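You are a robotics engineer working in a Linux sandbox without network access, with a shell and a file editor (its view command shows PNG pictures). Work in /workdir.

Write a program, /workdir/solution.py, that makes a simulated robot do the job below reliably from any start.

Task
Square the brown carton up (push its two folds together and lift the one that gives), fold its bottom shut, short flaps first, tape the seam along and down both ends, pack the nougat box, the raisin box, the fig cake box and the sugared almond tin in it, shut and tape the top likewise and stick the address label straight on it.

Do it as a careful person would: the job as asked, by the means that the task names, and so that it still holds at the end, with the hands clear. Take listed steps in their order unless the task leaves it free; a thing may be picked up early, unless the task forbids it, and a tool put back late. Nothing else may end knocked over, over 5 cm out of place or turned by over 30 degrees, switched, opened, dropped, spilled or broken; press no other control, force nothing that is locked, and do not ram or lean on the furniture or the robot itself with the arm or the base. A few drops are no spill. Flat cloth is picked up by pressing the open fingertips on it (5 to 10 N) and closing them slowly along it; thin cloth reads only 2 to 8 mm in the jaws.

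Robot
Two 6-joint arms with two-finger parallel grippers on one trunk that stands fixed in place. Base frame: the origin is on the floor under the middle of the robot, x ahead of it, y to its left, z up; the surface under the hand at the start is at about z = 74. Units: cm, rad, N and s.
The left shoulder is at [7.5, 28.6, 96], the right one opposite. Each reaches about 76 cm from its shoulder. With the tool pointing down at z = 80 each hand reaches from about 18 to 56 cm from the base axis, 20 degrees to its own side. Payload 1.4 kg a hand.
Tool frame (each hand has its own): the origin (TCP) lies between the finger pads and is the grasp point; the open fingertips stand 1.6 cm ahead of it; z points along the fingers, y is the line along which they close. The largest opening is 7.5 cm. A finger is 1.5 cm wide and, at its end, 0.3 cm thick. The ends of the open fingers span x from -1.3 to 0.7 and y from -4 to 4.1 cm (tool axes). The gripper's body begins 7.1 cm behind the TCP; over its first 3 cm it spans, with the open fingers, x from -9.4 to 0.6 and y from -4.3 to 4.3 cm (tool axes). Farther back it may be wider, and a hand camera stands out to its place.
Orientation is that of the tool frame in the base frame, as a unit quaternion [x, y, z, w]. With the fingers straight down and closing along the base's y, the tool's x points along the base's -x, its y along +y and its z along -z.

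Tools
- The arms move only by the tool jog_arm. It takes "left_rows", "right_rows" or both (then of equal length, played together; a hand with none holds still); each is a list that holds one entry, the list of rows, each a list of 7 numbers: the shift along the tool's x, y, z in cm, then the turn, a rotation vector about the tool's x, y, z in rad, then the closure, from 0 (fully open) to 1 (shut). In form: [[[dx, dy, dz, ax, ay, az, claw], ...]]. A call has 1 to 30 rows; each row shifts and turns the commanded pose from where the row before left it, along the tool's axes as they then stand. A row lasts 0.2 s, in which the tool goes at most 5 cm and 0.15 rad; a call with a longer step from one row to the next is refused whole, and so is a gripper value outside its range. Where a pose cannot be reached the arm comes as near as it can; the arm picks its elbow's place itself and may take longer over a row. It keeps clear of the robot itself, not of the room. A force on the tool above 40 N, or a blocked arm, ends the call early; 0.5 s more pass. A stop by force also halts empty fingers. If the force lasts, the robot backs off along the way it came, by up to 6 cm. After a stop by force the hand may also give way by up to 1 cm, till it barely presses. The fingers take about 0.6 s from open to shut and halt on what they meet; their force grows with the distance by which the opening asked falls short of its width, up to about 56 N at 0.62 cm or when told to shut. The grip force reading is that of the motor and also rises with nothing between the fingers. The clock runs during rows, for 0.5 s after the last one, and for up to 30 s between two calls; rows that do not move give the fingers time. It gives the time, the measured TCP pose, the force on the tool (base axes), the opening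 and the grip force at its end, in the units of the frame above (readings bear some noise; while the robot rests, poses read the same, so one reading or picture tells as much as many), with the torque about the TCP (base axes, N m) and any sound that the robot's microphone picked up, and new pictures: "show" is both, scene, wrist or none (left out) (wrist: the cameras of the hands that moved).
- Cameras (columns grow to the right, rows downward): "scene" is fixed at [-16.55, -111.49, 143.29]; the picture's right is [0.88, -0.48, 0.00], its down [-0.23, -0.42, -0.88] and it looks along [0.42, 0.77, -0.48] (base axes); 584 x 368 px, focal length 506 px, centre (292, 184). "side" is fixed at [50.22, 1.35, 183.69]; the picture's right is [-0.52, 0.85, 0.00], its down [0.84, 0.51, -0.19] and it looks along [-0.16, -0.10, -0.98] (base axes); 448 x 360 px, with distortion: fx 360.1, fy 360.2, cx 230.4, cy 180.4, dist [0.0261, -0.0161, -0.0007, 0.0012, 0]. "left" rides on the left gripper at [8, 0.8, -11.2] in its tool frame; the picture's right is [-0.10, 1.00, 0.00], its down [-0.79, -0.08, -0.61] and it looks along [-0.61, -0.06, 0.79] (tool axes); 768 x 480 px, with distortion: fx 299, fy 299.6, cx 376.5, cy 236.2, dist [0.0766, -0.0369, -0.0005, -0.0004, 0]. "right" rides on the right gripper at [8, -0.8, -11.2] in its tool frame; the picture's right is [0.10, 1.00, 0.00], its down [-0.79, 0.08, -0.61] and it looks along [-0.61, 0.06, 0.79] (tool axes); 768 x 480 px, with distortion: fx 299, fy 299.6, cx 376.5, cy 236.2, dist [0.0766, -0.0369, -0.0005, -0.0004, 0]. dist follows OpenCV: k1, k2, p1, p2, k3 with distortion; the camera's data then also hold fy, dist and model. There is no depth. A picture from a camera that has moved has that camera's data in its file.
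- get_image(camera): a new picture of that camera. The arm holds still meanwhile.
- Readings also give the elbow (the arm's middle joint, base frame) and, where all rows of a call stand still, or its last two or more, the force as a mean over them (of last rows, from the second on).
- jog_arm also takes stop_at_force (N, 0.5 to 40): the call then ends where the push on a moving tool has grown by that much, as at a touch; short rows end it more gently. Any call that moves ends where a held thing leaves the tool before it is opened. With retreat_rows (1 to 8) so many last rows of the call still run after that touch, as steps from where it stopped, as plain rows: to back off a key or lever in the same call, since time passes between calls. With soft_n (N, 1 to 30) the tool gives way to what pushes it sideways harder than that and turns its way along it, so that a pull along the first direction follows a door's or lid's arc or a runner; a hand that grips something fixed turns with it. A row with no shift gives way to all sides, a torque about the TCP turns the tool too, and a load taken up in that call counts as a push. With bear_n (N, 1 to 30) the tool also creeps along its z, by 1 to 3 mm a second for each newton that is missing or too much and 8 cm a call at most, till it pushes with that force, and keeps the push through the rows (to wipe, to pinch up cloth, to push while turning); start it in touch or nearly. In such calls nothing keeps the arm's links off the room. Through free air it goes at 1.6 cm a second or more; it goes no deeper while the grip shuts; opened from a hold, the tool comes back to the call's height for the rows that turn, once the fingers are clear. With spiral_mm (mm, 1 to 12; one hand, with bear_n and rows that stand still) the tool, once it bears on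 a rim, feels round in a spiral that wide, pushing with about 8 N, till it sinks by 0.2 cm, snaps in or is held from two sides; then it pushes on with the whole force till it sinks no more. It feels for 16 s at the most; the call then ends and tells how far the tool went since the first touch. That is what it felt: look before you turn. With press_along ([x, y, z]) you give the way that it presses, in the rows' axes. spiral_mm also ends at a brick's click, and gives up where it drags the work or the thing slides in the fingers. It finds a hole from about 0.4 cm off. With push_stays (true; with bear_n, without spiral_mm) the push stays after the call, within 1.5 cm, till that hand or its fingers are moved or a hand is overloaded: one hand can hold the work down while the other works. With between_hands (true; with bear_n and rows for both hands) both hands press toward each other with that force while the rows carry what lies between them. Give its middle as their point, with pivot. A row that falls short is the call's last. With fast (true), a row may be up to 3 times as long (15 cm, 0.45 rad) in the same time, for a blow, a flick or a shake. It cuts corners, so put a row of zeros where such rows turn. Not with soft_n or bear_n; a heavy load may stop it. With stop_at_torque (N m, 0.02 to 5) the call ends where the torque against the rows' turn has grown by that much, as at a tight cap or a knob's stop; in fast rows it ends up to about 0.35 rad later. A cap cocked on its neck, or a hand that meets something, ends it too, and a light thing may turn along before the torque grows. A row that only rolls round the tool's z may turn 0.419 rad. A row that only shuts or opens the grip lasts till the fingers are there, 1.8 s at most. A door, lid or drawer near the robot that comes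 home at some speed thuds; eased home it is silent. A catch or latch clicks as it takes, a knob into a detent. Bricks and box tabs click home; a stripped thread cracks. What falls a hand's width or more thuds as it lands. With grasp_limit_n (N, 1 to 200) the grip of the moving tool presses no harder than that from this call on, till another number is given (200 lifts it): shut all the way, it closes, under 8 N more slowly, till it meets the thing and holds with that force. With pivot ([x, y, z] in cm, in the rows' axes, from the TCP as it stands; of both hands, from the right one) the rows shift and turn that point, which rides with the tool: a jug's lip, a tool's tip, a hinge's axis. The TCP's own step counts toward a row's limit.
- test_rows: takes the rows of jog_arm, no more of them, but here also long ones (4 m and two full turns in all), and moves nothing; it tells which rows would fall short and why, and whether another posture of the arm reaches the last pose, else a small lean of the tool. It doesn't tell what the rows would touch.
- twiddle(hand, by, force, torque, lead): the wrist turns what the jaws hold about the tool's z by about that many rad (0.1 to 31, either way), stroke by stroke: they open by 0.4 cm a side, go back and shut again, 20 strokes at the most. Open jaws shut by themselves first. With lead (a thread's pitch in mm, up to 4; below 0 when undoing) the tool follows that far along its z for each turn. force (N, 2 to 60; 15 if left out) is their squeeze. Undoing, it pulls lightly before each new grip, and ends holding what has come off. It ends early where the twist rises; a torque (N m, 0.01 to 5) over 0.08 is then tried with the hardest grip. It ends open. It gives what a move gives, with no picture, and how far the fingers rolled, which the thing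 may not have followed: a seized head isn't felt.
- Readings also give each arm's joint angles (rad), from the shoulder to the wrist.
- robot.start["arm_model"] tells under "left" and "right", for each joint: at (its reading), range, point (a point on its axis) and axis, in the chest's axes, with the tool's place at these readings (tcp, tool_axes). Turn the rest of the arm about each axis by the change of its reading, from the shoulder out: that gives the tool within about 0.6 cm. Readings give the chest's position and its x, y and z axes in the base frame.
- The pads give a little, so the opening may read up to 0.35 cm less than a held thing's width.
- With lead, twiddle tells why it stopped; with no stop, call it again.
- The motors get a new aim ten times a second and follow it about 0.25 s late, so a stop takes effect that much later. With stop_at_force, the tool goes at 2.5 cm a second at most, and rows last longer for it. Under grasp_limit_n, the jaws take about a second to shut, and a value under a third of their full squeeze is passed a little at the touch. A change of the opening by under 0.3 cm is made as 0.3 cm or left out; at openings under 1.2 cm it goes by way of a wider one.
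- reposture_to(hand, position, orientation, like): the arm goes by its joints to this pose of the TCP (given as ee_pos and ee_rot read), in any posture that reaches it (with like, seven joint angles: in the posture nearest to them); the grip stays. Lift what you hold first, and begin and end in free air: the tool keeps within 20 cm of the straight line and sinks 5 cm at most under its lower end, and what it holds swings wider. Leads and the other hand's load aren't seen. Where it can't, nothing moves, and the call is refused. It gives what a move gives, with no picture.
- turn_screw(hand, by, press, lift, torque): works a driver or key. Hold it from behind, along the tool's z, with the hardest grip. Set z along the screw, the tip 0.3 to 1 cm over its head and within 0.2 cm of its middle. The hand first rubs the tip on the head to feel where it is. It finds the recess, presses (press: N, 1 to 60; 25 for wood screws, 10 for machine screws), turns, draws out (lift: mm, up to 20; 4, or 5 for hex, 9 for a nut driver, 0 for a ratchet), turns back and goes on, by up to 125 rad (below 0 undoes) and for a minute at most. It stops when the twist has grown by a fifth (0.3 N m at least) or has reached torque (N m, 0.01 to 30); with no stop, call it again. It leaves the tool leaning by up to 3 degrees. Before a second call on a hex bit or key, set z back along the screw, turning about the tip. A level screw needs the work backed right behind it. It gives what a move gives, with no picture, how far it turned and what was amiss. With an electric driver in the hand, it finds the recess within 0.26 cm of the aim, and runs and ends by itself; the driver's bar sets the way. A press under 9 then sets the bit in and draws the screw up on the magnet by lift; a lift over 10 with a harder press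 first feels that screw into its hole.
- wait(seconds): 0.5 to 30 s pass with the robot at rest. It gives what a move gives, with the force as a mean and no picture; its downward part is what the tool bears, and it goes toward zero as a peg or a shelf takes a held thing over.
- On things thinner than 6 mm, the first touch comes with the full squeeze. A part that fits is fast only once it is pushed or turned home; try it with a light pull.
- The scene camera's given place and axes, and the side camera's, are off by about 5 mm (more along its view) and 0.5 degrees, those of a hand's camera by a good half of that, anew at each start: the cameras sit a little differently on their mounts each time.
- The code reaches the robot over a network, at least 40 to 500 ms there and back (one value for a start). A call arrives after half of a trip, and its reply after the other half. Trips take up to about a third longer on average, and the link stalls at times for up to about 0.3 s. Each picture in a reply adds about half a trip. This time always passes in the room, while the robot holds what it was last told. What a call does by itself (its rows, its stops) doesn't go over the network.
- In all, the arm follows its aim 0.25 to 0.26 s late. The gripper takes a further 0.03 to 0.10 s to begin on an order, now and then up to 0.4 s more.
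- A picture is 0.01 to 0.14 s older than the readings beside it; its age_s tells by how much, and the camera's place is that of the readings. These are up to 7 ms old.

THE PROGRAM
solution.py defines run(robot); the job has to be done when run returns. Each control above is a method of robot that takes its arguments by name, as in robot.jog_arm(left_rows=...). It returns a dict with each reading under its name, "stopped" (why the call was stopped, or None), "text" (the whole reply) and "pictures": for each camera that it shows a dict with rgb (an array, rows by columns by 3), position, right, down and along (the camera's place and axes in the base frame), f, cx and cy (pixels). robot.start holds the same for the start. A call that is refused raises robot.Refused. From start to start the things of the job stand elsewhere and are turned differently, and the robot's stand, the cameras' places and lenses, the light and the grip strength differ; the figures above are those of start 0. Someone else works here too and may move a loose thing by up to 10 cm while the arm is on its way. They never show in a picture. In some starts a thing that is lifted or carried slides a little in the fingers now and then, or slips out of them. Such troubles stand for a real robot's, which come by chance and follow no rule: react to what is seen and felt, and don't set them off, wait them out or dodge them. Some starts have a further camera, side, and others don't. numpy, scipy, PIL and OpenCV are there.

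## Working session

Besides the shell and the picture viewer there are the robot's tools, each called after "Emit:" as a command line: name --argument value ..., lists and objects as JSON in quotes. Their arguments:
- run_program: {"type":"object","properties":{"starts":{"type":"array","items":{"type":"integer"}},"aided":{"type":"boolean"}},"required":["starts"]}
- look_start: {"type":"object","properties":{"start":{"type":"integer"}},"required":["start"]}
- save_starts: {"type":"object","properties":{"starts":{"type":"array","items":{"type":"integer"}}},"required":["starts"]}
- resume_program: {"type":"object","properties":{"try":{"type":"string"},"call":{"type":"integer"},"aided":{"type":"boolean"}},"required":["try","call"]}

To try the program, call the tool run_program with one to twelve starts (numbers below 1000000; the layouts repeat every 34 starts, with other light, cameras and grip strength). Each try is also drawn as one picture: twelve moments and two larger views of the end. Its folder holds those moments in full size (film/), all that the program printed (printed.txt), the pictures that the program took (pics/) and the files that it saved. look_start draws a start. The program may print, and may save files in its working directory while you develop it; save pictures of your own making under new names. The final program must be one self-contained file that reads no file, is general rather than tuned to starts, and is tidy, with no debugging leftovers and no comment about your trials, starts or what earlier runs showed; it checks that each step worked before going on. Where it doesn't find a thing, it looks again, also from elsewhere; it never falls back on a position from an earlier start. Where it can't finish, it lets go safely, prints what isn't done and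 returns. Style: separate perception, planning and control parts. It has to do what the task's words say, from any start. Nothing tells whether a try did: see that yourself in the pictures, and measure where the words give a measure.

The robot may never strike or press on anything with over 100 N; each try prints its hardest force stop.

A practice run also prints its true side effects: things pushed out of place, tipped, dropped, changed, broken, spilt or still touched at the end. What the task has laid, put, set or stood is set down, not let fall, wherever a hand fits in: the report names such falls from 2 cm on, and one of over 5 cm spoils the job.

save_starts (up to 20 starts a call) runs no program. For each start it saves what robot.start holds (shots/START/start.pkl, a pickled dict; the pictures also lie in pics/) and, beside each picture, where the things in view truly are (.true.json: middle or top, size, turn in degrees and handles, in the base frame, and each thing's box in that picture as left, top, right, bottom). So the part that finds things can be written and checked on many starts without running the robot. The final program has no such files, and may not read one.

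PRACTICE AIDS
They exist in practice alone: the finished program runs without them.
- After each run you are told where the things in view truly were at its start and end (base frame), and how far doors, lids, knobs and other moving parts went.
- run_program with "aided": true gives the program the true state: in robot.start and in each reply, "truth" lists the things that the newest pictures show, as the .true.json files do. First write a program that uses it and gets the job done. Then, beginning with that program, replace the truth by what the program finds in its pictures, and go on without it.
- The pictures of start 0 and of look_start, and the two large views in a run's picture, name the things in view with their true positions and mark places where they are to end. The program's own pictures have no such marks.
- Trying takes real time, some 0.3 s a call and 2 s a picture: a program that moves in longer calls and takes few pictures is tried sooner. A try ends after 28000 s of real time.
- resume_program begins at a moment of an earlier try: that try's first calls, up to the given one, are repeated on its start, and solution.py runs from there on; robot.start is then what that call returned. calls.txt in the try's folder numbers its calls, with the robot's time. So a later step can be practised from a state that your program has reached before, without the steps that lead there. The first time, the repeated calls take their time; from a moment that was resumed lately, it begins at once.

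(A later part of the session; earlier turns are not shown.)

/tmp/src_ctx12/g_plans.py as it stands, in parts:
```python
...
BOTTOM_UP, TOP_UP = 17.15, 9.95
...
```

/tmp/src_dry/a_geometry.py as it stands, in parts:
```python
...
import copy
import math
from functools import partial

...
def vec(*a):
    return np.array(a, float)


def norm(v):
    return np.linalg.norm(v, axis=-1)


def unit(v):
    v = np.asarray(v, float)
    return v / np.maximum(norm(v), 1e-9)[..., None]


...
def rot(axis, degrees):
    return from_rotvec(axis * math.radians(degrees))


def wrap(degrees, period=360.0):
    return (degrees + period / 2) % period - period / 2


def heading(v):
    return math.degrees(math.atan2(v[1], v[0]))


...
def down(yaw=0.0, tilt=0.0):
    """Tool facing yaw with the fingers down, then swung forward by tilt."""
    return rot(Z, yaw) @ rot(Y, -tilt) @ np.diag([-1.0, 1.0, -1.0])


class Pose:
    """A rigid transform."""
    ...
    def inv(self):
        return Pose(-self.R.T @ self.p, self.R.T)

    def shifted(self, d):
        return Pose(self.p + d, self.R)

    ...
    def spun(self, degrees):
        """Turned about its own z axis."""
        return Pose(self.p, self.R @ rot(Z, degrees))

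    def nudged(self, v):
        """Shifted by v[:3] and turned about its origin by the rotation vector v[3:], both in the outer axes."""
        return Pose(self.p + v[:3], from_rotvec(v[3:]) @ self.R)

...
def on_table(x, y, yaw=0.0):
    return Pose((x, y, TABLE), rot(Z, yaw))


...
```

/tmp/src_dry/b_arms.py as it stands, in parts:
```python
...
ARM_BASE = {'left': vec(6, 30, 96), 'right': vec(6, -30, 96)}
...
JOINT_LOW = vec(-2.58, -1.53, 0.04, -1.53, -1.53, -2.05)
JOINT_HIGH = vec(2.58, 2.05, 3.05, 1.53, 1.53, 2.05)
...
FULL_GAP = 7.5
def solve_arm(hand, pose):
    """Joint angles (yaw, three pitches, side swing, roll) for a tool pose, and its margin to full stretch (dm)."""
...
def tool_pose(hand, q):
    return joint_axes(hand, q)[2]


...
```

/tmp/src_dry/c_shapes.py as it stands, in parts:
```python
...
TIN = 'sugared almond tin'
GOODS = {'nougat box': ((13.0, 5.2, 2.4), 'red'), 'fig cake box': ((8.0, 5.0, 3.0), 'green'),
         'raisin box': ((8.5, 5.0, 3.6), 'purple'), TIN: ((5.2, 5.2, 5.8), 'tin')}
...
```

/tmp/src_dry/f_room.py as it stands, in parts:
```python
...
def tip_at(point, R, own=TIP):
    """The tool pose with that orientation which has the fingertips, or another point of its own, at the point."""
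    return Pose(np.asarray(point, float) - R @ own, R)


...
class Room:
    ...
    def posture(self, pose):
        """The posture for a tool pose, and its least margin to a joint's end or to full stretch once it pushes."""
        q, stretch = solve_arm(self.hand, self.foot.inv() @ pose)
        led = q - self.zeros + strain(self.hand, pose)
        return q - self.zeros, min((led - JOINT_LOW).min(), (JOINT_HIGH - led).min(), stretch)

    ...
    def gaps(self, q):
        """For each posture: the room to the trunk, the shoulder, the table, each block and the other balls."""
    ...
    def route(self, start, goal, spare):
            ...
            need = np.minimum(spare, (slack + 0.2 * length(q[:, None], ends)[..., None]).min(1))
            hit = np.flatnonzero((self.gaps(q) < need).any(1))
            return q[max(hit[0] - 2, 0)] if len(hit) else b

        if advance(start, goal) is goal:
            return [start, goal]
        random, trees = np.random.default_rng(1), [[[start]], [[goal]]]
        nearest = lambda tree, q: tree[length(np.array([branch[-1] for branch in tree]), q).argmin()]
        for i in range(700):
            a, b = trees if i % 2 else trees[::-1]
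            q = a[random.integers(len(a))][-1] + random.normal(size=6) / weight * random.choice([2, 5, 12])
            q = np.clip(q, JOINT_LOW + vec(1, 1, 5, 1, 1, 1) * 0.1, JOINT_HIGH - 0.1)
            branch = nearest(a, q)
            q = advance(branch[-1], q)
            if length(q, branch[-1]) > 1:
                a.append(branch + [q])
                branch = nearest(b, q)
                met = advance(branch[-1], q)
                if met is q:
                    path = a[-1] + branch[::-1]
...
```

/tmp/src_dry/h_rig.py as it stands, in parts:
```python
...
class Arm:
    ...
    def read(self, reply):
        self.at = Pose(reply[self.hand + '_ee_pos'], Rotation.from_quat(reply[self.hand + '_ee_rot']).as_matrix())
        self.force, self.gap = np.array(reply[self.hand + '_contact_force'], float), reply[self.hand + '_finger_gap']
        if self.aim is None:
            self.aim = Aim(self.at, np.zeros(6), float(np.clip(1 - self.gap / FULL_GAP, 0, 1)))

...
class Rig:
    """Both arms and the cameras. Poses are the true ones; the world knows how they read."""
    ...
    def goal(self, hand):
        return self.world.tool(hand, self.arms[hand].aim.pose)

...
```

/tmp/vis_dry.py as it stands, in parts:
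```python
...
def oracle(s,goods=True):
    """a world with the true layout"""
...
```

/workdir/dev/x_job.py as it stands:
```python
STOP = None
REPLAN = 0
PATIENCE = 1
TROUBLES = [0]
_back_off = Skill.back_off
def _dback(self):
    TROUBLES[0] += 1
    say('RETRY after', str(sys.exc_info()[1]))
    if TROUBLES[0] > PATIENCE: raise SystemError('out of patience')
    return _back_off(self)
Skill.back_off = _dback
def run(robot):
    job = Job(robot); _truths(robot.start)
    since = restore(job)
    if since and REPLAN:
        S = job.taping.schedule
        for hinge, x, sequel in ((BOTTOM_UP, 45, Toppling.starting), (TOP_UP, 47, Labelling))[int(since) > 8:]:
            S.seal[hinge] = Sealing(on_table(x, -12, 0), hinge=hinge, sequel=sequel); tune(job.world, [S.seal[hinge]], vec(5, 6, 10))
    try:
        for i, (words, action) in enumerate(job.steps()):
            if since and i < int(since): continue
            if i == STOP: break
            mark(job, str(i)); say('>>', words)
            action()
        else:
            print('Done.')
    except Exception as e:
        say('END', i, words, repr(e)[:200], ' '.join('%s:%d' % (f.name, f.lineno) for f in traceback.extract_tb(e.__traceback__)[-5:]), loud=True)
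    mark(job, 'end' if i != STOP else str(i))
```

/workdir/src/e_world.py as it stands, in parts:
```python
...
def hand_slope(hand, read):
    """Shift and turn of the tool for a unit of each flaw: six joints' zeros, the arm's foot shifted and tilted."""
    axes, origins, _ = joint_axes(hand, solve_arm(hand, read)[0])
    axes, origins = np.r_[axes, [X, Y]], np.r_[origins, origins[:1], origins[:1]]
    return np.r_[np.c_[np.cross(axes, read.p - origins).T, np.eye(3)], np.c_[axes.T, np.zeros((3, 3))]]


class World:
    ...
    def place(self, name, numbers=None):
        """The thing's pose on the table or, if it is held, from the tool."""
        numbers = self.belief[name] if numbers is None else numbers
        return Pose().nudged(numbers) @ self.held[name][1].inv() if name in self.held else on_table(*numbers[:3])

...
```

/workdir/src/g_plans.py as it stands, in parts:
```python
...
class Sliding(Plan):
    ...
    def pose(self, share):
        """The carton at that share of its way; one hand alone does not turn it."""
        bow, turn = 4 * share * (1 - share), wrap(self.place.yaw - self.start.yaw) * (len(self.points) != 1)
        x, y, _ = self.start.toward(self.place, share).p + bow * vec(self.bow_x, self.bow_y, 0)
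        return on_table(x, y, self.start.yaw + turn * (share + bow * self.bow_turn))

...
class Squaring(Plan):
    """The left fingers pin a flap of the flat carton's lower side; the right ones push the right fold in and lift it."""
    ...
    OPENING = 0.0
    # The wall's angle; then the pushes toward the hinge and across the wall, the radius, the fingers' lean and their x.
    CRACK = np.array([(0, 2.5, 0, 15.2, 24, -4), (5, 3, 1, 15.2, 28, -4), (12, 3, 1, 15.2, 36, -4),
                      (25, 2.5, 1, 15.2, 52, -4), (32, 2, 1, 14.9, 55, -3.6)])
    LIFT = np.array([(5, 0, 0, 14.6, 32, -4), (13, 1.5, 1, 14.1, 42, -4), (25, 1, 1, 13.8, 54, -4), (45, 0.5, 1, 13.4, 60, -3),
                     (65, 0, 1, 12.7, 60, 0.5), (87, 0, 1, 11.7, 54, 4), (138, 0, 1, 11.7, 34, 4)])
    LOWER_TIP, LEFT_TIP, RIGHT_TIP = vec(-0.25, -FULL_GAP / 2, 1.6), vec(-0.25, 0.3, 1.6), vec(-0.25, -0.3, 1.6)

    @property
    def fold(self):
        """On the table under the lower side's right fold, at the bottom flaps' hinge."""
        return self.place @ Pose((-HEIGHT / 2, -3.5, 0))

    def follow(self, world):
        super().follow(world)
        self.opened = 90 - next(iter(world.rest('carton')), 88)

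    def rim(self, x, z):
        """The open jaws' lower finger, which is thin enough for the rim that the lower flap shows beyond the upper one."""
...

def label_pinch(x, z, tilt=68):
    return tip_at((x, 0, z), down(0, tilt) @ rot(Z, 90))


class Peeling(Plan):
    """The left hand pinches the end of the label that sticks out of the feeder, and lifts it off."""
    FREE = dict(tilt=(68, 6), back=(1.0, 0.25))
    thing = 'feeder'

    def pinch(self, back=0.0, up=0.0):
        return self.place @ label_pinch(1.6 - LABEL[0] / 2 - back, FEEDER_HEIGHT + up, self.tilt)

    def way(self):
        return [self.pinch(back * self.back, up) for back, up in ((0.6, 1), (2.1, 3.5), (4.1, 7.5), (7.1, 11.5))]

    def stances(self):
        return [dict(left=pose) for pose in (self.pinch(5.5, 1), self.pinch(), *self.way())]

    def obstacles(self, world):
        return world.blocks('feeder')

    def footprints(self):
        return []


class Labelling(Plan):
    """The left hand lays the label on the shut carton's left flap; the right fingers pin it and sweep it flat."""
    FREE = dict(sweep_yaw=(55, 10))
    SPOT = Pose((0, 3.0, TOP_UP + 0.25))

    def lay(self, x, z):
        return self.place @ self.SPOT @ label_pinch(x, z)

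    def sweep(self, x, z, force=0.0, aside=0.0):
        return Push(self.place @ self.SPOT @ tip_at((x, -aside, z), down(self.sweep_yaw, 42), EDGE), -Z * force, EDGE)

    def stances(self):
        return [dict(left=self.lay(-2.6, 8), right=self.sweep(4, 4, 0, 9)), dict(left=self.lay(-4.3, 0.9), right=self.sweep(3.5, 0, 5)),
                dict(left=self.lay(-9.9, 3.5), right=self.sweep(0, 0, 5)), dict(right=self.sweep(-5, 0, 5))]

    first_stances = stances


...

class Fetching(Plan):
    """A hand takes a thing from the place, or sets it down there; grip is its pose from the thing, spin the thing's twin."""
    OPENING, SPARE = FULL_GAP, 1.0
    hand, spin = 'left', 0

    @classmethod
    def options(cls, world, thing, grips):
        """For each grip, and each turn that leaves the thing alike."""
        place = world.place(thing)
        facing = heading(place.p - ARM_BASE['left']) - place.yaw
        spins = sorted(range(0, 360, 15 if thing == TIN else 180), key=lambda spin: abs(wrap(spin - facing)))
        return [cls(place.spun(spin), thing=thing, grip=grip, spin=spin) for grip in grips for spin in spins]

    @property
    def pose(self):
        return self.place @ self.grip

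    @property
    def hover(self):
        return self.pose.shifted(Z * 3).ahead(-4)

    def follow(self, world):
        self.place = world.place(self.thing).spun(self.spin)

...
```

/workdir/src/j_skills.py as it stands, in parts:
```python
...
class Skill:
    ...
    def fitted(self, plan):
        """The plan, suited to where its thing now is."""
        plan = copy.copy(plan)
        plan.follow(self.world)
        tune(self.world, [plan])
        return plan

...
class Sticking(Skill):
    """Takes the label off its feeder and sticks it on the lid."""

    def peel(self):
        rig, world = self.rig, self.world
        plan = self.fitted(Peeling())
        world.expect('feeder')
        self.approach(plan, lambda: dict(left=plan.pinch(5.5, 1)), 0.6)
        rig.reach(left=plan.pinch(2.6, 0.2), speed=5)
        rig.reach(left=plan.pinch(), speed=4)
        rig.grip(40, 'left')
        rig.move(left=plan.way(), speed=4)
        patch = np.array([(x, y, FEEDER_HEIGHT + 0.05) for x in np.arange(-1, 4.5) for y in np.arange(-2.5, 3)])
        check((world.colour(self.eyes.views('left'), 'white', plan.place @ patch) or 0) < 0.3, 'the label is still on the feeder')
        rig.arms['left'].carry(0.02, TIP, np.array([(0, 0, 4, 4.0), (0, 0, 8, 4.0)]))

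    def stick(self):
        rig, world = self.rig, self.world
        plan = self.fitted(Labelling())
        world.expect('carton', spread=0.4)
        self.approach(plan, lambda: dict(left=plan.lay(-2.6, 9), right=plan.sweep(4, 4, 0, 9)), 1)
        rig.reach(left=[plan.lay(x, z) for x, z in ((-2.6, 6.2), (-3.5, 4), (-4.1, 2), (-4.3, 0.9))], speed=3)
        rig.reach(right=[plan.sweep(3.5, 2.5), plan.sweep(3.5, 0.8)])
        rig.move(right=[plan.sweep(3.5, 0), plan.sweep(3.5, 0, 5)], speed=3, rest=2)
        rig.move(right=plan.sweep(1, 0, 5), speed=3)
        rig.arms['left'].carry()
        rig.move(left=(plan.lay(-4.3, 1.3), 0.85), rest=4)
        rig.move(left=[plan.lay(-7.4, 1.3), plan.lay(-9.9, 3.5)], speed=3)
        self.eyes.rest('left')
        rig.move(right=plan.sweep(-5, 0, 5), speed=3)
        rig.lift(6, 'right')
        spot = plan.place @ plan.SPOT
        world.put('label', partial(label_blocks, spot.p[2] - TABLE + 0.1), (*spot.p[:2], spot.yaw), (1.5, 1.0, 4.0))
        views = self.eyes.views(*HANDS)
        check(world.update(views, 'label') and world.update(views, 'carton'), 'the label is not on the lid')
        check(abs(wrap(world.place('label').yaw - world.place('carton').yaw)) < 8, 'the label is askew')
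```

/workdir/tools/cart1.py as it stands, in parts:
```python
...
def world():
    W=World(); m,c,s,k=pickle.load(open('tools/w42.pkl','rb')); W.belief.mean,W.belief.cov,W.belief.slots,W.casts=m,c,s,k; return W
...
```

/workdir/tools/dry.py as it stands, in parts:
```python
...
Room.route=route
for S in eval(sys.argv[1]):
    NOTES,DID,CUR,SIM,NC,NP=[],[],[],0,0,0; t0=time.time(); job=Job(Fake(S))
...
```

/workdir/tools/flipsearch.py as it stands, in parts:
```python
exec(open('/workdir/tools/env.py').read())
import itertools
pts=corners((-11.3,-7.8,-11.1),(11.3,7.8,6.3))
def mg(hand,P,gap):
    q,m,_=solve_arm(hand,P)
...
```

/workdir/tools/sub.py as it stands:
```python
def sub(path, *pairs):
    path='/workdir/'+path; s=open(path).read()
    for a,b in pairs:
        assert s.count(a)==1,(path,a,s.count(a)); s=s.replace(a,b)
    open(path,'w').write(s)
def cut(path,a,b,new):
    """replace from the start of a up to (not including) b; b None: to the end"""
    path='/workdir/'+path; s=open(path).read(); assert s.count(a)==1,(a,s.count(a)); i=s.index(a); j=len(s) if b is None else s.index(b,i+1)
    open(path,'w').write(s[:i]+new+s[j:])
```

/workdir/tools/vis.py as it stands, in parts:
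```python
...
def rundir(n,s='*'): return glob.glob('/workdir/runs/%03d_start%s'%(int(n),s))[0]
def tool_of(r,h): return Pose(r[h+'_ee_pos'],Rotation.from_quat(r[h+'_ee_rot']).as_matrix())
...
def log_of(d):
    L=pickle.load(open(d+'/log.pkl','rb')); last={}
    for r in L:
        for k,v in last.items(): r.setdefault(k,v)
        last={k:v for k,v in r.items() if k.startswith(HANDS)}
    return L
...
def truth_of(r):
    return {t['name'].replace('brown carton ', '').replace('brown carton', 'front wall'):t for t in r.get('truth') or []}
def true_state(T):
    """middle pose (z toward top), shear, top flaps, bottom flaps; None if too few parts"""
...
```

```bash
cd /workdir && cat > /tmp/t3.py <<'E'
import sys; L=sys.argv[1]; sys.argv=['x','[%s]'%L]
src=open('/workdir/tools/dry.py').read()
src=src.replace("for S in eval(sys.argv[1]):","""_tr=Rig.travel
def tr(self,hand,goal,claw=None,save=()):
    try: _tr(self,hand,goal,claw,save)
    except Trouble as e:
        room=self.room(hand,FULL_GAP*(1-(claw or 0)),save); print(e,'goal',goal.p,'carton',self.world.place('carton').p,self.world.place('carton').yaw, 'names',[n for n in self.world.shapes])
        for nm,d in (('up',Z),('right',-Y),('left',Y),('ur',unit(Z-Y)),('uf',unit(Z+X*.4)),('back',-goal.R[:,2])):
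            for k in (0,3,6,10):
                q,m=room.posture(goal.shifted(d*k)); g=room.gaps(q[None])[0]; print('  ',nm,k,'m%.2f'%m,np.r_[g[:3],g[3:-1].min(),g[-1]].round(1),g[3:-1].argmin(),end=';')
            print()
        raise
Rig.travel=tr
for S in eval(sys.argv[1]):""")
exec(src)
E
(python3 /tmp/t3.py 23 > /tmp/d1.txt 2>&1 &) ; python3 /tmp/t3.py 10; python3 - <<'E'
__name__='x'
exec(open('/workdir/tools/plan1.py').read())
for s in range(34):
    W=oracle(s); o=''
    for n in GOODS:
        p=W.place(n); out=(p.p-ARM_BASE['left'])[:2]; mis=abs(wrap(2*(heading(np.r_[out,0])-p.yaw))/2)
        if norm(out)>48 and mis>45 and n!=TIN: o+=' %s r%.0f mis%.0f'%(n[:3],norm(out),mis)
    if o: print(s,o,end=' |')
E
sleep 25; echo; cat /tmp/d1.txt
```

```text
there is no way for the right hand goal [ 32.76 -20.12  81.96] carton [ 47.46 -19.82  74.  ] -15.381109861474373 names ['table', 'gun', 'poster', 'carton', 'feeder', 'nougat box', 'fig cake box', 'raisin box', 'sugared almond tin']
   up 0 m0.12 [0.9 7.3 2.7 1.3 7.4] 13;   up 3 m0.14 [0.9 7.  5.7 1.1 7.6] 13;   up 6 m0.20 [0.9 7.1 8.7 0.9 8.3] 13;   up 10 m0.30 [ 1.3  8.  12.7  1.6  9.9] 10;
   right 0 m0.12 [0.9 7.3 2.7 1.3 7.4] 13;   right 3 m0.02 [ 0.9  5.3  2.7  0.2 10.9] 13;   right 6 m-0.06 [ 0.9  3.7  2.7  2.2 14.4] 13;   right 10 m-0.13 [ 0.9  2.3  2.7  5.2 19.1] 13;
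   left 0 m0.12 [0.9 7.3 2.7 1.3 7.4] 13;   left 3 m0.23 [0.9 9.5 2.7 1.5 4. ] 13;   left 6 m0.35 [ 0.9 11.8  2.7  4.1  0.8] 13;   left 10 m0.42 [ 0.9 15.2  2.7  5.2 -2.9] 10;
   ur 0 m0.12 [0.9 7.3 2.7 1.3 7.4] 13;   ur 3 m0.06 [ 0.9  5.6  4.8 -0.1  9.9] 13;   ur 6 m0.03 [ 0.9  4.2  6.9  0.8 12.7] 13;   ur 10 m0.04 [ 0.9  3.2  9.8  3.1 16.7] 13;
   uf 0 m0.12 [0.9 7.3 2.7 1.3 7.4] 13;   uf 3 m0.16 [2.  7.8 5.5 0.4 7.5] 13;   uf 6 m0.23 [ 3.1  8.7  8.3 -0.7  8.1] 10;   uf 10 m0.34 [ 4.7 10.5 12.   0.8  9.7] 10;
   back 0 m0.12 [0.9 7.3 2.7 1.3 7.4] 13;   back 3 m0.11 [-1.8  5.9  3.8  3.5  6.9] 13;   back 6 m0.16 [-4.5  4.9  5.   6.2  6.8] 13;   back 10 m0.31 [-7.5  4.4  6.5  9.8  8.3] 13;
10 sim 151 calls 57 pics 26 cpu 28 nou(33,41) sug(45,41) slidelr1.0 | TROUBLE stand it bottom up: there is no way for the right hand (upend174 roll_up185 approach75)
12  rai r53 mis79 |14  nou r51 mis67 |17  nou r54 mis84 |18  nou r51 mis67 |24  nou r50 mis90 |27  fig r51 mis58 |28  nou r51 mis69 |29  fig r49 mis73 |32  nou r49 mis73 |
```

```bash
cd /workdir && cat /tmp/d1.txt | cut -c1-330; python3 - <<'E'
exec(open('/workdir/tools/sub.py').read())
sub('src/f_room.py',("""        for i in range(700):
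""","""        lifted = [solve_arm(self.hand, tool_pose(self.hand, q).shifted(Z * z))[0] for z in (4, 8, 13) for q in (goal, start)]
        for i in range(700):
"""),("q = np.clip(q, JOINT_LOW + vec(1, 1, 5, 1, 1, 1) * 0.1, JOINT_HIGH - 0.1)","q = np.clip(lifted[i] if i < len(lifted) else q, JOINT_LOW + vec(1, 1, 5, 1, 1, 1) * 0.1, JOINT_HIGH - 0.1)"))
G='src/g_plans.py'
cut(G,"class Fetching(Plan):","    @property\n    def pose(self):\n        return self.place @ self.grip",'''class Fetching(Plan):
    """A hand takes a thing from the place, or sets it down there; grip is its pose from the thing."""
    OPENING, SPARE = FULL_GAP, 1.0
    hand, twist = 'left', Pose()

    @classmethod
    def options(cls, world, thing, grips):
        """For each grip and each turn that leaves the thing alike; last, a little askew, so that the jaws turn the thing."""
        place = world.place(thing)
        facing = heading(place.p - ARM_BASE['left']) - place.yaw
        spins = sorted(range(0, 360, 15 if thing == TIN else 180), key=lambda spin: abs(wrap(spin - facing)))
        for skew, grip, spin in itertools.product((0,) if thing == TIN else (0, 15, -15), grips, spins):
            twist = Pose().spun(spin) @ Pose(X * grip.p[0]).spun(skew) @ Pose(X * -grip.p[0])
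            yield cls(place @ twist, thing=thing, grip=grip, twist=twist)

''')
sub(G,("self.place = world.place(self.thing).spun(self.spin)","self.place = world.place(self.thing) @ self.twist"))
sub('src/a_geometry.py',("import math\n","import itertools\nimport math\n"))
E
head -20 src/a_geometry.py; (python3 tools/dry.py "[17]" > /tmp/d2.txt 2>&1 &);  python3 tools/dry.py "[10]"; cat /tmp/d2.txt
```

```text
there is no way for the left hand goal [49.39 -7.54 82.96] carton [ 56.97 -19.72  74.  ] -8.502385616064917 names ['table', 'gun', 'poster', 'carton', 'feeder']
   up 0 m0.10 [ 8.4 36.   6.4 -0.9 13.7] 11;   up 3 m0.10 [ 9.8 35.5  9.4 -0.5 12.3] 9;   up 6 m0.09 [10.8 35.2 12.4  2.5 10.9] 9;   up 10 m0.04 [11.2 35.  16.4  6.5  8.6] 9;
   right 0 m0.10 [ 8.4 36.   6.4 -0.9 13.7] 11;   right 3 m-0.20 [ 3.9 36.3  6.5 -1.1 12.4] 11;   right 6 m-0.50 [ 3.7 35.7  6.6 -0.6 11.4] 11;   right 10 m-0.91 [ 3.5 34.9  6.6  0.8 10.5] 8;
   left 0 m0.10 [ 8.4 36.   6.4 -0.9 13.7] 11;   left 3 m0.32 [12.7 33.8  6.4 -1.4 15.7] 11;   left 6 m0.34 [13.5 31.8  6.4 -1.1 18. ] 11;   left 10 m0.37 [12.9 29.2  6.4  1.5 21.3] 8;
   ur 0 m0.10 [ 8.4 36.   6.4 -0.9 13.7] 11;   ur 3 m-0.11 [ 4.9 36.2  8.5 -1.1 11.6] 15;   ur 6 m-0.33 [ 5.6 35.4 10.5  0.6  9.9] 9;   ur 10 m-0.64 [ 6.5 34.4 12.9  3.1  7.9] 9;
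   uf 0 m0.10 [ 8.4 36.   6.4 -0.9 13.7] 11;   uf 3 m0.07 [ 9.  36.2  9.2 -0.7 13. ] 9;   uf 6 m0.02 [ 8.5 36.7 12.   2.1 12.4] 15;   uf 10 m-0.08 [ 8.5 36.8 15.6  5.7 11.1] 9;
   back 0 m0.10 [ 8.4 36.   6.4 -0.9 13.7] 11;   back 3 m0.06 [ 7.6 35.   7.3 -0.3 11.2] 11;   back 6 m-0.01 [ 4.1 34.1  8.2  1.8  9. ] 11;   back 10 m-0.16 [ 4.2 31.8  9.3  5.8  7.4] 11;
23 sim 1117 calls 464 pics 199 cpu 59 fig(31,31) rai(31,22) sug(40,31) slidelr1.0 draw2/8!0 bring nou(45,23) bring | TROUBLE take the label: there is no way for the left hand (peel526 approach75)
"""Squares a flat carton up, folds and tapes its bottom, packs four goods in it, shuts and tapes it and labels it."""
import contextlib
import copy
import itertools
import math
from functools import partial

import cv2
import numpy as np
from scipy import ndimage, optimize, spatial
from scipy.spatial.transform import Rotation

# ======================================================================================================================
# Geometry (cm; degrees, save for joint angles and rotation vectors)
# ======================================================================================================================
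X, Y, Z = np.eye(3)
TABLE = 74.0
HANDS = ('left', 'right')


10 sim 1123 calls 464 pics 200 cpu 49 nou(33,41) sug(45,41) slidelr1.0 bring rai(36,30) bring | 
17 sim 1129 calls 464 pics 200 cpu 41 fig(36,36) rai(36,27) nou(48,31) slidelr1.0 bring bring | 
```

```bash
cd /workdir && python3 - <<'E'
exec(open('/workdir/tools/sub.py').read())
G='src/g_plans.py'
sub(G,("def label_pinch(x, z, tilt=68):\n    return tip_at((x, 0, z), down(0, tilt) @ rot(Z, 90))","def label_pinch(x, z, yaw, tilt=68):\n    return tip_at((x, 0, z), down(yaw, tilt) @ rot(Z, 90))"),
("FREE = dict(tilt=(68, 6), back=(1.0, 0.25))","FREE = dict(tilt=(68, 6), yaw=(0, 8), back=(1.0, 0.25))"),
("FEEDER_HEIGHT + up, self.tilt)","FEEDER_HEIGHT + up, self.yaw, self.tilt)"),
("    SPOT = Pose((0, 3.0, TOP_UP + 0.25))\n","    SPOT = Pose((0, 3.0, TOP_UP + 0.25))\n    yaw = 0.0\n"),
("label_pinch(x, z)\n","label_pinch(x, z, self.yaw)\n"))
sub('src/j_skills.py',("        plan = self.fitted(Peeling())\n","        plan = self.peeled = self.fitted(Peeling())\n"),("self.fitted(Labelling())","self.fitted(Labelling(yaw=self.peeled.yaw))"),
('sticks it on the lid."""\n','sticks it on the lid."""\n    peeled = None\n'))
E
cat > tools/bg.sh <<'E'
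#!/bin/bash
# background dry run on a frozen copy: bg.sh "range(34)"
rm -rf /tmp/src_dry; cp -r /workdir/src /tmp/src_dry; sed 's#/workdir/tools/vis.py#/tmp/vis_dry.py#' /workdir/tools/dry.py > /tmp/dry.py; sed 's#/workdir/src/#/tmp/src_dry/#' /workdir/tools/vis.py > /tmp/vis_dry.py
(nice python3 /tmp/dry.py "$1" > /tmp/dry1.txt 2>&1 &)
E
chmod +x tools/bg.sh; pkill -f /tmp/dry.py; tools/bg.sh "[23]+[k for k in range(34) if k not in (23,7,10,17)]"; python3 tools/build.py dev/x_job.py STOP=None PATIENCE=3; sleep 75; cat /tmp/dry1.txt
```

```text
2819 lines
23 sim 1141 calls 468 pics 203 cpu 49 fig(31,31) rai(31,22) sug(40,31) slidelr1.0 draw2/8!0 bring bring | 
```

Emit:
run_program --starts '[38]' --aided true

```text
start 38: the program ran to its end; ended at 511 s after 357 calls; force stops 0; side effects: none; picture: runs/106_start38/film.png
truly, at the start (base frame, cm): brown carton middle [43.4, -6.1, 74.2], turned -66.0 degrees; nougat box middle [40.1, 35.7, 75.2], turned -11.0 degrees; brown carton inside top [39.5, -7.8, 81.8], turned -66.0 degrees; raisin box middle [33.5, 25.7, 75.8], turned 76.0 degrees; fig cake box middle [38.0, 13.7, 75.5], turned -26.0 degrees; sugared almond tin middle [50.4, 13.6, 76.9], turned -109.0 degrees; address label middle [59.6, 22.3, 81.5], turned -100.0 degrees; brown carton left bottom flap middle [34.4, -6.2, 74.8], turned to 0.0 degrees (shut 90.0, open 0.0); brown carton front bottom flap middle [35.5, -9.6, 74.2], turned to 0.0 degrees (shut 90.0, open 0.0); brown carton left wall middle [42.0, -2.9, 74.8], turned to 2.0 degrees (shut 90.0, open 0.0); brown carton left top flap middle [49.5, 0.4, 74.8], turned to 0.0 degrees (shut 90.0, open 0.0); brown carton back bottom flap middle [41.5, -23.3, 75.1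], turned to 0.0 degrees (shut 90.0, open 0.0); brown carton front top flap middle [51.3, -2.7, 74.2], turned to 0.0 degrees (shut 90.0, open 0.0); brown carton back wall middle [49.4, -19.9, 75.1], turned to 178.0 degrees (shut 90.0, open 0.0); brown carton right bottom flap middle [43.2, -26.4, 74.4], turned to -0.0 degrees (shut 90.0, open 0.0); brown carton right wall middle [50.8, -23.1, 74.4], turned to 2.0 degrees (shut 90.0, open 0.0)
truly, at the end (base frame, cm): brown carton middle [51.8, -5.8, 74.2], turned -98.0 degrees; nougat box middle [40.1, 35.7, 75.2], turned -11.0 degrees; brown carton inside top [47.6, -5.2, 81.9], turned -98.0 degrees; raisin box middle [33.5, 25.7, 75.8], turned 76.0 degrees; fig cake box middle [35.1, 46.0, 75.5], turned 0.0 degrees; sugared almond tin middle [43.7, 45.2, 76.9], turned -19.0 degrees; address label middle [59.6, 22.3, 81.5], turned -100.0 degrees; brown carton front bottom flap middle [43.2, -4.7, 74.2], turned to -0.0 degrees (shut 90.0, open 0.0); brown carton left bottom flap middle [44.1, -1.2, 74.9], turned to -0.4 degrees (shut 90.0, open 0.0); brown carton right bottom flap middle [41.2, -23.0, 74.5], turned to 0.8 degrees (shut 90.0, open 0.0); brown carton back bottom flap middle [41.3, -19.5, 75.1], turned to -0.5 degrees (shut 90.0, open 0.0); brown carton back wall middle [49.8, -20.6, 75.1], turned to 178.0 degrees (shut 90.0, open 0.0); brown carton left wall middle [52.2, -2.3, 74.8], turned to 2.0 degrees (shut 90.0, open 0.0); brown carton right top flap middle [57.5, -25.2, 74.4], turned to -0.0 degrees (shut 90.0, open 0.0); brown carton back top flap middle [58.4, -21.8, 75.1], turned to 0.1 degrees (shut 90.0, open 0.0); brown carton front top flap middle [60.3, -6.9, 74.2], turned to 0.0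 degrees (shut 90.0, open 0.0)
truly, parts that move: brown carton left bottom flap turns from 90 (shut) to 0 (open) degrees: 0 at the start, -0.4 to 0 on the way, -0.4 at the end; brown carton front bottom flap turns from 90 (shut) to 0 (open) degrees: 0 at the start, 0 to 0 on the way, -0 at the end; brown carton left wall turns from 90 (shut) to 0 (open) degrees: 2 at the start, 2 to 2.6 on the way, 2 at the end; brown carton left top flap turns from 90 (shut) to 0 (open) degrees: 0 at the start, 0 to 0.1 on the way, 0.1 at the end; brown carton back bottom flap turns from 90 (shut) to 0 (open) degrees: 0 at the start, -0.5 to 0 on the way, -0.5 at the end; brown carton front top flap turns from 90 (shut) to 0 (open) degrees: 0 at the start, 0 to 0 on the way, 0 at the end; brown carton back wall turns from 90 (shut) to 0 (open) degrees: 178 at the start, 177.4 to 178 on the way, 178 at the end; brown carton right bottom flap turns from 90 (shut) to 0 (open) degrees: -0 at the start, -0.1 to 0.8 on the way, 0.8 at the end
#140 TROUBLE the flat carton has not opened raise_wall:2205 square:2180 insist:2068 TRUE [49.8 -12.7 74.7] z-axis -3/0 sh 88 T[0 0 nan 0] B[-0 -0 0 -0]
#214 TROUBLE the flat carton has not opened raise_wall:2205 square:2180 insist:2068 TRUE [50.2 -12.9 74.7] z-axis -4/0 sh 88 T[0 0 nan 0] B[-0 -0 1 -0]
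#286 TROUBLE the flat carton has not opened raise_wall:2205 square:2180 insist:2068 TRUE [50.5 -13.1 74.7] z-axis -6/-0 sh 88 T[0 0 -0 0] B[-0 -0 1 -0]
#357 TROUBLE the flat carton has not opened raise_wall:2205 square:2180 insist:2068 TRUE [50.8 -13.2 74.6] z-axis -7/-0 sh 88 T[nan 0 -0 0] B[-0 -0 1 -0]
#357 END 2 square the carton up Trouble('the flat carton has not opened') insist:2068 square:2180 raise_wall:2205 check:2786 check:1729
```

```bash
cd /workdir; cut -c1-190 runs/106_start38/trace.txt | head -40; cat tools/calls.py | head -20; python3 tools/calls.py 106 88 137 lr | cut -c1-200
```

```text
#0 == mark 0 sim 0 real 0
#0 >> find the things
#0 find carton [45.8 -13.9 23.3] TRUE [46.4 -13 74.6] z-axis 23/-0 sh 88 T[0 nan nan 0] B[0 0 -0 0] 2s
#0 find table [29.5 49 -0 ] 0s
#0 find poster [73.9 -23.6 0.6] 2s
#22 find gun [55.6 -50.4 23.1] TRUE [52.8 -52.3 76.9] y23.0 t0 2s
#22 find feeder [59.4 21.9 -10.5] TRUE [59.6 22.3 81.5] y-100.0 t0 1s
#22 find nougat box [40.5 35.7 -10.8] TRUE [40.1 35.7 75.2] y-11.0 t0 1s
#22 find fig cake box [38.1 13.4 -26.3] TRUE [38 13.7 75.5] y-26.0 t0 1s
#22 find raisin box [33.5 25.6 76 ] TRUE [33.5 25.7 75.8] y76.0 t0 1s
#22 find sugared almond tin [50.7 13.1 -0 ] TRUE [50.4 13.6 76.9] y-109.0 t0 0s
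#22 == mark 1 sim 39 real 54
#22 >> clear the work area
#26 see fig cake box lss [38 13.4 -26.2] -> [37.9 13.4 -26.2] 35 0.85 TRUE [38 13.7 75.5] y-26.0 t0 0s
#41 see sugared almond tin lss [50.7 13.1 -0.1] -> [50.6 13.2 -0.1] 21 0.64 TRUE [50.4 13.6 76.9] y-109.0 t0 0s
#57 == mark 2 sim 117 real 113
#57 >> square the carton up
#63 see carton lrss [46.2 -13.4 23.3] -> [46.2 -13.4 23.2] 131 0.77 TRUE [46.4 -13 74.6] z-axis 24/0 sh 88 T[0 0 -0 nan] B[0 0 -0 0] 0s
#78 see carton lrss [49.3 -11.7 0 ] -> [49.2 -12.9 -0.4] 140 0.79 TRUE [49.4 -12.6 74.6] z-axis -0/-0 sh 88 T[0 nan -0 nan] B[0 0 -0 0] 0s
#84 see carton lrss [49.2 -12.9 -0.4] -> [49.2 -12.9 -0.4] 142 0.82 TRUE [49.4 -12.6 74.6] z-axis -0/-0 sh 88 T[0 nan -0 nan] B[0 0 -0 0] 0s
#137 see carton lrss [49.2 -12.9 -0.4 77 ] -> [49.5 -13.1 -2.8 88.5] 130 0.83 TRUE [49.8 -12.7 74.6] z-axis -3/-0 sh 88 T[nan 0 -0 0] B[-0 -0 0 -0] 0s
#140 TROUBLE the flat carton has not opened raise_wall:2205 square:2180 insist:2068 TRUE [49.8 -12.7 74.7] z-axis -3/0 sh 88 T[0 0 nan 0] B[-0 -0 0 -0]
#140 RETRY after None
#152 see carton lrss [49.5 -13.1 -2.8 88.5] -> [49.5 -13.2 -3 88.4] 191 0.82 TRUE [49.8 -12.7 74.6] z-axis -3/-0 sh 88 T[nan 0 -0 nan] B[-0 -0 0 nan] 0s
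#158 see carton lrss [49.5 -13.2 -3 ] -> [49.5 -13.1 -3 ] 137 0.81 TRUE [49.8 -12.7 74.6] z-axis -3/-0 sh 88 T[0 nan -0 nan] B[-0 -0 0 -0] 0s
#211 see carton lrss [49.5 -13.1 -3 77 ] -> [49.8 -13.2 -4.6 88.6] 128 0.83 TRUE [50.2 -12.9 74.6] z-axis -4/-0 sh 88 T[nan 0 -0 0] B[-0 -0 1 -0] 0s
#214 TROUBLE the flat carton has not opened raise_wall:2205 square:2180 insist:2068 TRUE [50.2 -12.9 74.7] z-axis -4/0 sh 88 T[0 0 nan 0] B[-0 -0 1 -0]
#214 RETRY after None
#226 see carton lrss [49.8 -13.2 -4.6 88.6] -> [49.8 -13.2 -4.6 88.9] 191 0.82 TRUE [50.2 -12.9 74.6] z-axis -4/-0 sh 88 T[nan 0 -0 nan] B[-0 -0 1 nan] 0s
#232 see carton lrss [49.8 -13.2 -4.6] -> [49.8 -13.3 -4.8] 137 0.81 TRUE [50.2 -12.9 74.6] z-axis -4/-0 sh 88 T[0 nan -0 nan] B[-0 -0 1 -0] 0s
#283 see carton lrss [49.8 -13.3 -4.8 77 ] -> [50.1 -13.4 -6 88.6] 128 0.83 TRUE [50.5 -13.1 74.6] z-axis -6/-0 sh 88 T[nan 0 -0 0] B[-0 -0 1 -0] 0s
#286 TROUBLE the flat carton has not opened raise_wall:2205 square:2180 insist:2068 TRUE [50.5 -13.1 74.7] z-axis -6/-0 sh 88 T[0 0 -0 0] B[-0 -0 1 -0]
#286 RETRY after None
#298 see carton lrss [50.1 -13.4 -6 88.6] -> [50.1 -13.5 -6 89 ] 188 0.82 TRUE [50.5 -13.1 74.7] z-axis -6/-0 sh 88 T[nan 0 -0 nan] B[-0 -0 1 nan] 0s
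#304 see carton lrss [50.1 -13.5 -6 ] -> [50.1 -13.5 -6.2] 136 0.81 TRUE [50.5 -13.1 74.6] z-axis -6/-0 sh 88 T[0 nan -0 nan] B[-0 -0 1 -0] 0s
#354 see carton lrss [50.1 -13.5 -6.2 77 ] -> [50.4 -13.6 -7.8 88.6] 126 0.84 TRUE [50.8 -13.2 74.6] z-axis -7/0 sh 88 T[nan 0 -0 nan] B[-0 -0 1 -0] 0s
#357 TROUBLE the flat carton has not opened raise_wall:2205 square:2180 insist:2068 TRUE [50.8 -13.2 74.6] z-axis -7/-0 sh 88 T[nan 0 -0 0] B[-0 -0 1 -0]
#357 END 2 square the carton up Trouble('the flat carton has not opened') insist:2068 square:2180 raise_wall:2205 check:2786 check:1729
#357 == mark end sim 511 real 469
# calls.py run a b [hand]: the log between two calls
exec(open('/workdir/tools/vis.py').read())
d=rundir(*sys.argv[1].split('_')); L=log_of(d); hs=[h for h in HANDS if len(sys.argv)<5 or h[0] in sys.argv[4]]
np.set_printoptions(precision=1)
for r in L:
    if int(sys.argv[2])<=r['call']<=int(sys.argv[3]) and r['name']!='get_image':
        o=[]
        for h in hs:
            if h+'_rows' in r['args'] or len(hs)==1:
                t=tool_of(r,h); t=t.nudged(hand_slope(h,t)@r['flaws'][h])
                o.append('%s tip%s e%s F%s g%.1f'%(h[0],t@TIP-Z*74,r['err'][h],np.round(r[h+'_contact_force']).astype(int),r[h+'_finger_gap']))
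        print(r['call'],' '.join(w for w in r['where'].split()[:2]),' '.join(o).replace('[ ','[').replace('  ',' ').replace('. ',' '),r.get('heard') or '')
88 crack:2187 square:2178 l tip[37.9 -2.1 4.6] e[0  0.2 -0.2] F[0 1 1] g7.5 r tip[40.4 -32.8  1.6] e[-0.2 -0 -0.2] F[0 -1 0] g0.0 
89 crack:2188 square:2178 l tip[38 -2.2 4.5] e[-0.1 0.4 -0.1] F[0 0 1] g7.5 
90 crack:2188 square:2178 l tip[37.9 -2  4.4] e[-0  0.2 0 ] F[0 0 1] g7.5 
91 crack:2188 square:2178 l tip[38 -2.1 4.3] e[-0.1 0.2 -0.2] F[0 0 1] g7.5 
92 crack:2188 square:2178 l tip[37.9 -2  4.1] e[-0  0.1 -0.2] F[0 0 1] g7.5 
93 crack:2188 square:2178 l tip[38 -1.8 3.9] e[-0.1 -0 -0.2] F[0 0 0] g7.5 
94 crack:2188 square:2178 l tip[38 -1.8 3.5] e[-0.1 -0 -0.2] F[0 0 1] g7.5 
95 crack:2188 square:2178 l tip[38 -1.8 3.3] e[-0.1 -0.1 -0.2] F[-1 -1 0] g7.5 
96 crack:2188 square:2178 l tip[37.9 -1.7 2.9] e[-0 -0.2 -0.1] F[0 2 2] g7.5 
97 crack:2188 square:2178 l tip[37.9 -1.7 2.9] e[-0 -0.1 -0.3] F[-2 1 3] g7.5 
98 crack:2188 square:2178 l tip[37.9 -1.7 2.9] e[0 -0.1 -0.5] F[-2 2 4] g7.5 
99 crack:2188 square:2178 l tip[37.9 -1.7 2.9] e[0 -0.1 -0.8] F[-3 2 5] g7.5 
100 crack:2188 square:2178 l tip[37.9 -1.7 3.9] e[-0 -0.2 -0.2] F[-1 0 2] g7.5 
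101 crack:2188 square:2178 l tip[38.1 -1.5 3.2] e[0.1 -0.3 0.3] F[0 1 1] g7.5 
102 crack:2188 square:2178 l tip[38.4 -1.5 3.3] e[0.1 -0.3 0.2] F[0 1 1] g7.5 
103 crack:2188 square:2178 l tip[38.6 -1.5 3.4] e[0.2 -0.4 0.1] F[-1 1 0] g7.5 
104 crack:2188 square:2178 l tip[38.9 -1.6 3.6] e[0.2 -0.3 -0 ] F[-1 2 1] g7.5 
105 crack:2188 square:2178 l tip[39.2 -1.7 3.5] e[0.2 -0.2 -0 ] F[-1 1 0] g7.5 
106 crack:2188 square:2178 l tip[39.5 -1.6 3.5] e[0.2 -0.3 0 ] F[0 1 0] g7.5 
107 crack:2188 square:2178 l tip[39.8 -1.7 3.5] e[0.2 -0.2 -0 ] F[-1 1 1] g7.5 
108 crack:2190 square:2178 l tip[40.3 -1.7 3 ] e[0.3 -0.2 0.1] F[-3 0 13] g7.4 
109 crack:2191 square:2178 r tip[40.3 -32.7  1.5] e[-0.1 -0 -0.1] F[0 -1 1] g0.0 
110 crack:2191 square:2178 r tip[40.2 -32.8  1.3] e[-0 -0 -0.2] F[0 0 0] g0.0 
111 crack:2191 square:2178 r tip[40.2 -32.8  1 ] e[0 -0 -0.1] F[0 0 0] g0.0 
112 crack:2191 square:2178 r tip[40.2 -32.7  0.7] e[0.1 -0.1 -0.1] F[0 0 2] g0.0 
113 crack:2191 square:2178 r tip[40.1 -32.8  0.5] e[0.1 -0 -0.1] F[-2 0 1] g0.0 
114 crack:2191 square:2178 r tip[40.1 -32.7  0.1] e[0.1 -0.1 0 ] F[-1 0 1] g0.0 
115 crack:2191 square:2178 r tip[40.1 -32.7  0 ] e[0.2 -0.1 -0.1] F[-1 0 3] g0.0 
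116 crack:2191 square:2178 r tip[40.1 -32.7 -0 ] e[0.2 -0 -0.3] F[-2 1 4] g0.0 
117 crack:2191 square:2178 r tip[40.1 -32.7 -0 ] e[0.1 -0.1 -0.6] F[-3 0 6] g0.0 
118 crack:2191 square:2178 r tip[40.5 -32.9  0.6] e[-0.3 0.1 -0.1] F[-1 0 1] g0.0 
119 crack:2191 square:2178 r tip[40.5 -32.7  0.3] e[-0.3 0.2 -0 ] F[0 0 0] g0.0 
120 crack:2191 square:2178 r tip[40.5 -32.4  0.3] e[-0.3 0.2 -0 ] F[1 0 0] g0.0 
121 crack:2191 square:2178 r tip[40.4 -32.1  0.1] e[-0.1 0.2 0.2] F[2 -1 0] g0.0 
122 crack:2191 square:2178 r tip[40.3 -31.8  0.1] e[-0.1 0.2 0.2] F[1 0 0] g0.0 
123 crack:2191 square:2178 r tip[40.4 -31.5  0.2] e[-0.1 0.2 0.1] F[1 -1 0] g0.0 
124 crack:2191 square:2178 r tip[40.4 -31.2  0.3] e[-0.2 0.2 -0 ] F[1 0 -1] g0.0 
125 crack:2191 square:2178 r tip[40.4 -31  0.3] e[-0.1 0.3 -0 ] F[1 -1 0] g0.0 
126 crack:2191 square:2178 r tip[40.3 -30.9  0.3] e[-0.1 0.5 0 ] F[0 -1 -1] g0.0 
127 crack:2191 square:2178 r tip[40.3 -30.9  0.3] e[-0.1 0.8 0 ] F[0 -3 -1] g0.0 
128 crack:2194 square:2178 r tip[40.3 -30.9  0.5] e[-0.1 0 -0.2] F[-1 -2 -1] g0.0 
129 crack:2195 square:2178 r tip[40.7 -27.8  8.7] e[-0 -0.6 -0.4] F[0 0 0] g0.0 
130 crack:2196 square:2178 r tip[40.3 -32.6  1.9] e[-0.1 -0 -0.2] F[-1 0 1] g0.0 
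131 crack:2197 square:2178 l tip[37.6 -1.6 8 ] e[0.2 -0.2 0.1] F[0 0 -1] g7.5 
132 approach:2121 raise_wall:2204 r tip[40.4 -32.7  1.9] e[-0.1 0 -0.2] F[-2 1 1] g0.0 
133 approach:2121 raise_wall:2204 l tip[35.2 -7.4 1.3] e[-0  0.1 0.1] F[-1 1 0] g3.0 
```

```bash
cd /workdir && cat > tools/crack.py <<'E'
exec(open('/workdir/tools/vis.py').read())
d=rundir(*sys.argv[1].split('_')); L=log_of(d); np.set_printoptions(precision=2)
for r in L:
    if int(sys.argv[2])<=r['call']<=int(sys.argv[3]) and r['name']!='get_image' and 'crack' in r['where']:
        T=truth_of(r); st=true_state(T); o=''
        if st: M=st[0]; F=on_table(*M.p[:2],heading(M.R[:,2])); o=' c%s y%.1f sh%.0f'%(M.p[:2],F.yaw,st[1])
        for h,own in (('left',Squaring.LOWER_TIP),('right',Squaring.RIGHT_TIP)):
            if h+'_rows' in r['args']:
                t=tool_of(r,h); t=t.nudged(hand_slope(h,t)@r['flaws'][h]); o=' %s%s F%s'%(h[0],F.inv()@(t@own),np.round(r[h+'_contact_force']).astype(int))+o
        print(r['call'],o.replace('[ ','[').replace('  ',' '))
E
python3 tools/crack.py 106 96 108;python3 tools/crack.py 106 126 131; grep -n "crack\|square" runs/10[23]_start42/trace.txt | head -5; ls runs | tail -12
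```

```text
96  l[-13.65 10.87 -0.14] F[0 2 2] c[49.41 -12.57] y-0.0 sh88
97  l[-13.66 10.86 -0.15] F[-2 1 3] c[49.41 -12.57] y-0.0 sh88
98  l[-13.66 10.85 -0.17] F[-2 2 4] c[49.41 -12.57] y-0.0 sh88
99  l[-13.66 10.86 -0.21] F[-3 2 5] c[49.41 -12.57] y-0.0 sh88
100  l[-13.62 10.89  0.79] F[-1 0 2] c[49.41 -12.57] y-0.0 sh88
101  l[-13.5  11.04  0.13] F[0 1 1] c[49.41 -12.57] y-0.0 sh88
102  l[-13.18 11.02  0.26] F[0 1 1] c[49.41 -12.57] y-0.0 sh88
103  l[-12.93 11.1  0.35] F[-1 1 0] c[49.41 -12.57] y-0.0 sh88
104  l[-12.66 10.96  0.47] F[-1 2 1] c[49.41 -12.57] y-0.0 sh88
105  l[-12.35 10.92  0.44] F[-1 1 0] c[49.41 -12.57] y-0.0 sh88
106  l[-12.08 10.99  0.41] F[0 1 0] c[49.41 -12.57] y-0.0 sh88
107  l[-12.01 10.76  0.46] F[-1 1 1] c[49.51 -12.58] y-0.9 sh88
108  l[-12.05 10.66 -0.09] F[-3 0 13] c[49.75 -12.71] y-2.1 sh88
126  r[-8.71 -18.8  0.17] F[0 -1 -1] c[49.77 -12.75] y-2.2 sh88
127  r[-8.71 -18.78  0.17] F[0 -3 -1] c[49.77 -12.75] y-2.2 sh88
128  r[-8.77 -18.82  0.37] F[-1 -2 -1] c[49.77 -12.72] y-2.1 sh87
129  r[-8.52 -15.61  8.43] F[0 0 0] c[49.77 -12.71] y-2.1 sh88
130  r[-8.68 -20.51  1.73] F[-1 0 1] c[49.77 -12.72] y-2.1 sh88
131  l[-14.8  10.46  4.89] F[0 0 -1] c[49.81 -12.7 ] y-2.5 sh88
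runs/102_start42/trace.txt:2:#42 >> square the carton up
097_start20
097_start35
097_start42
098_start42
099_start42
100_start42
101_start42
102_start42
103_start42
104_start42
105_start42
106_start38
```

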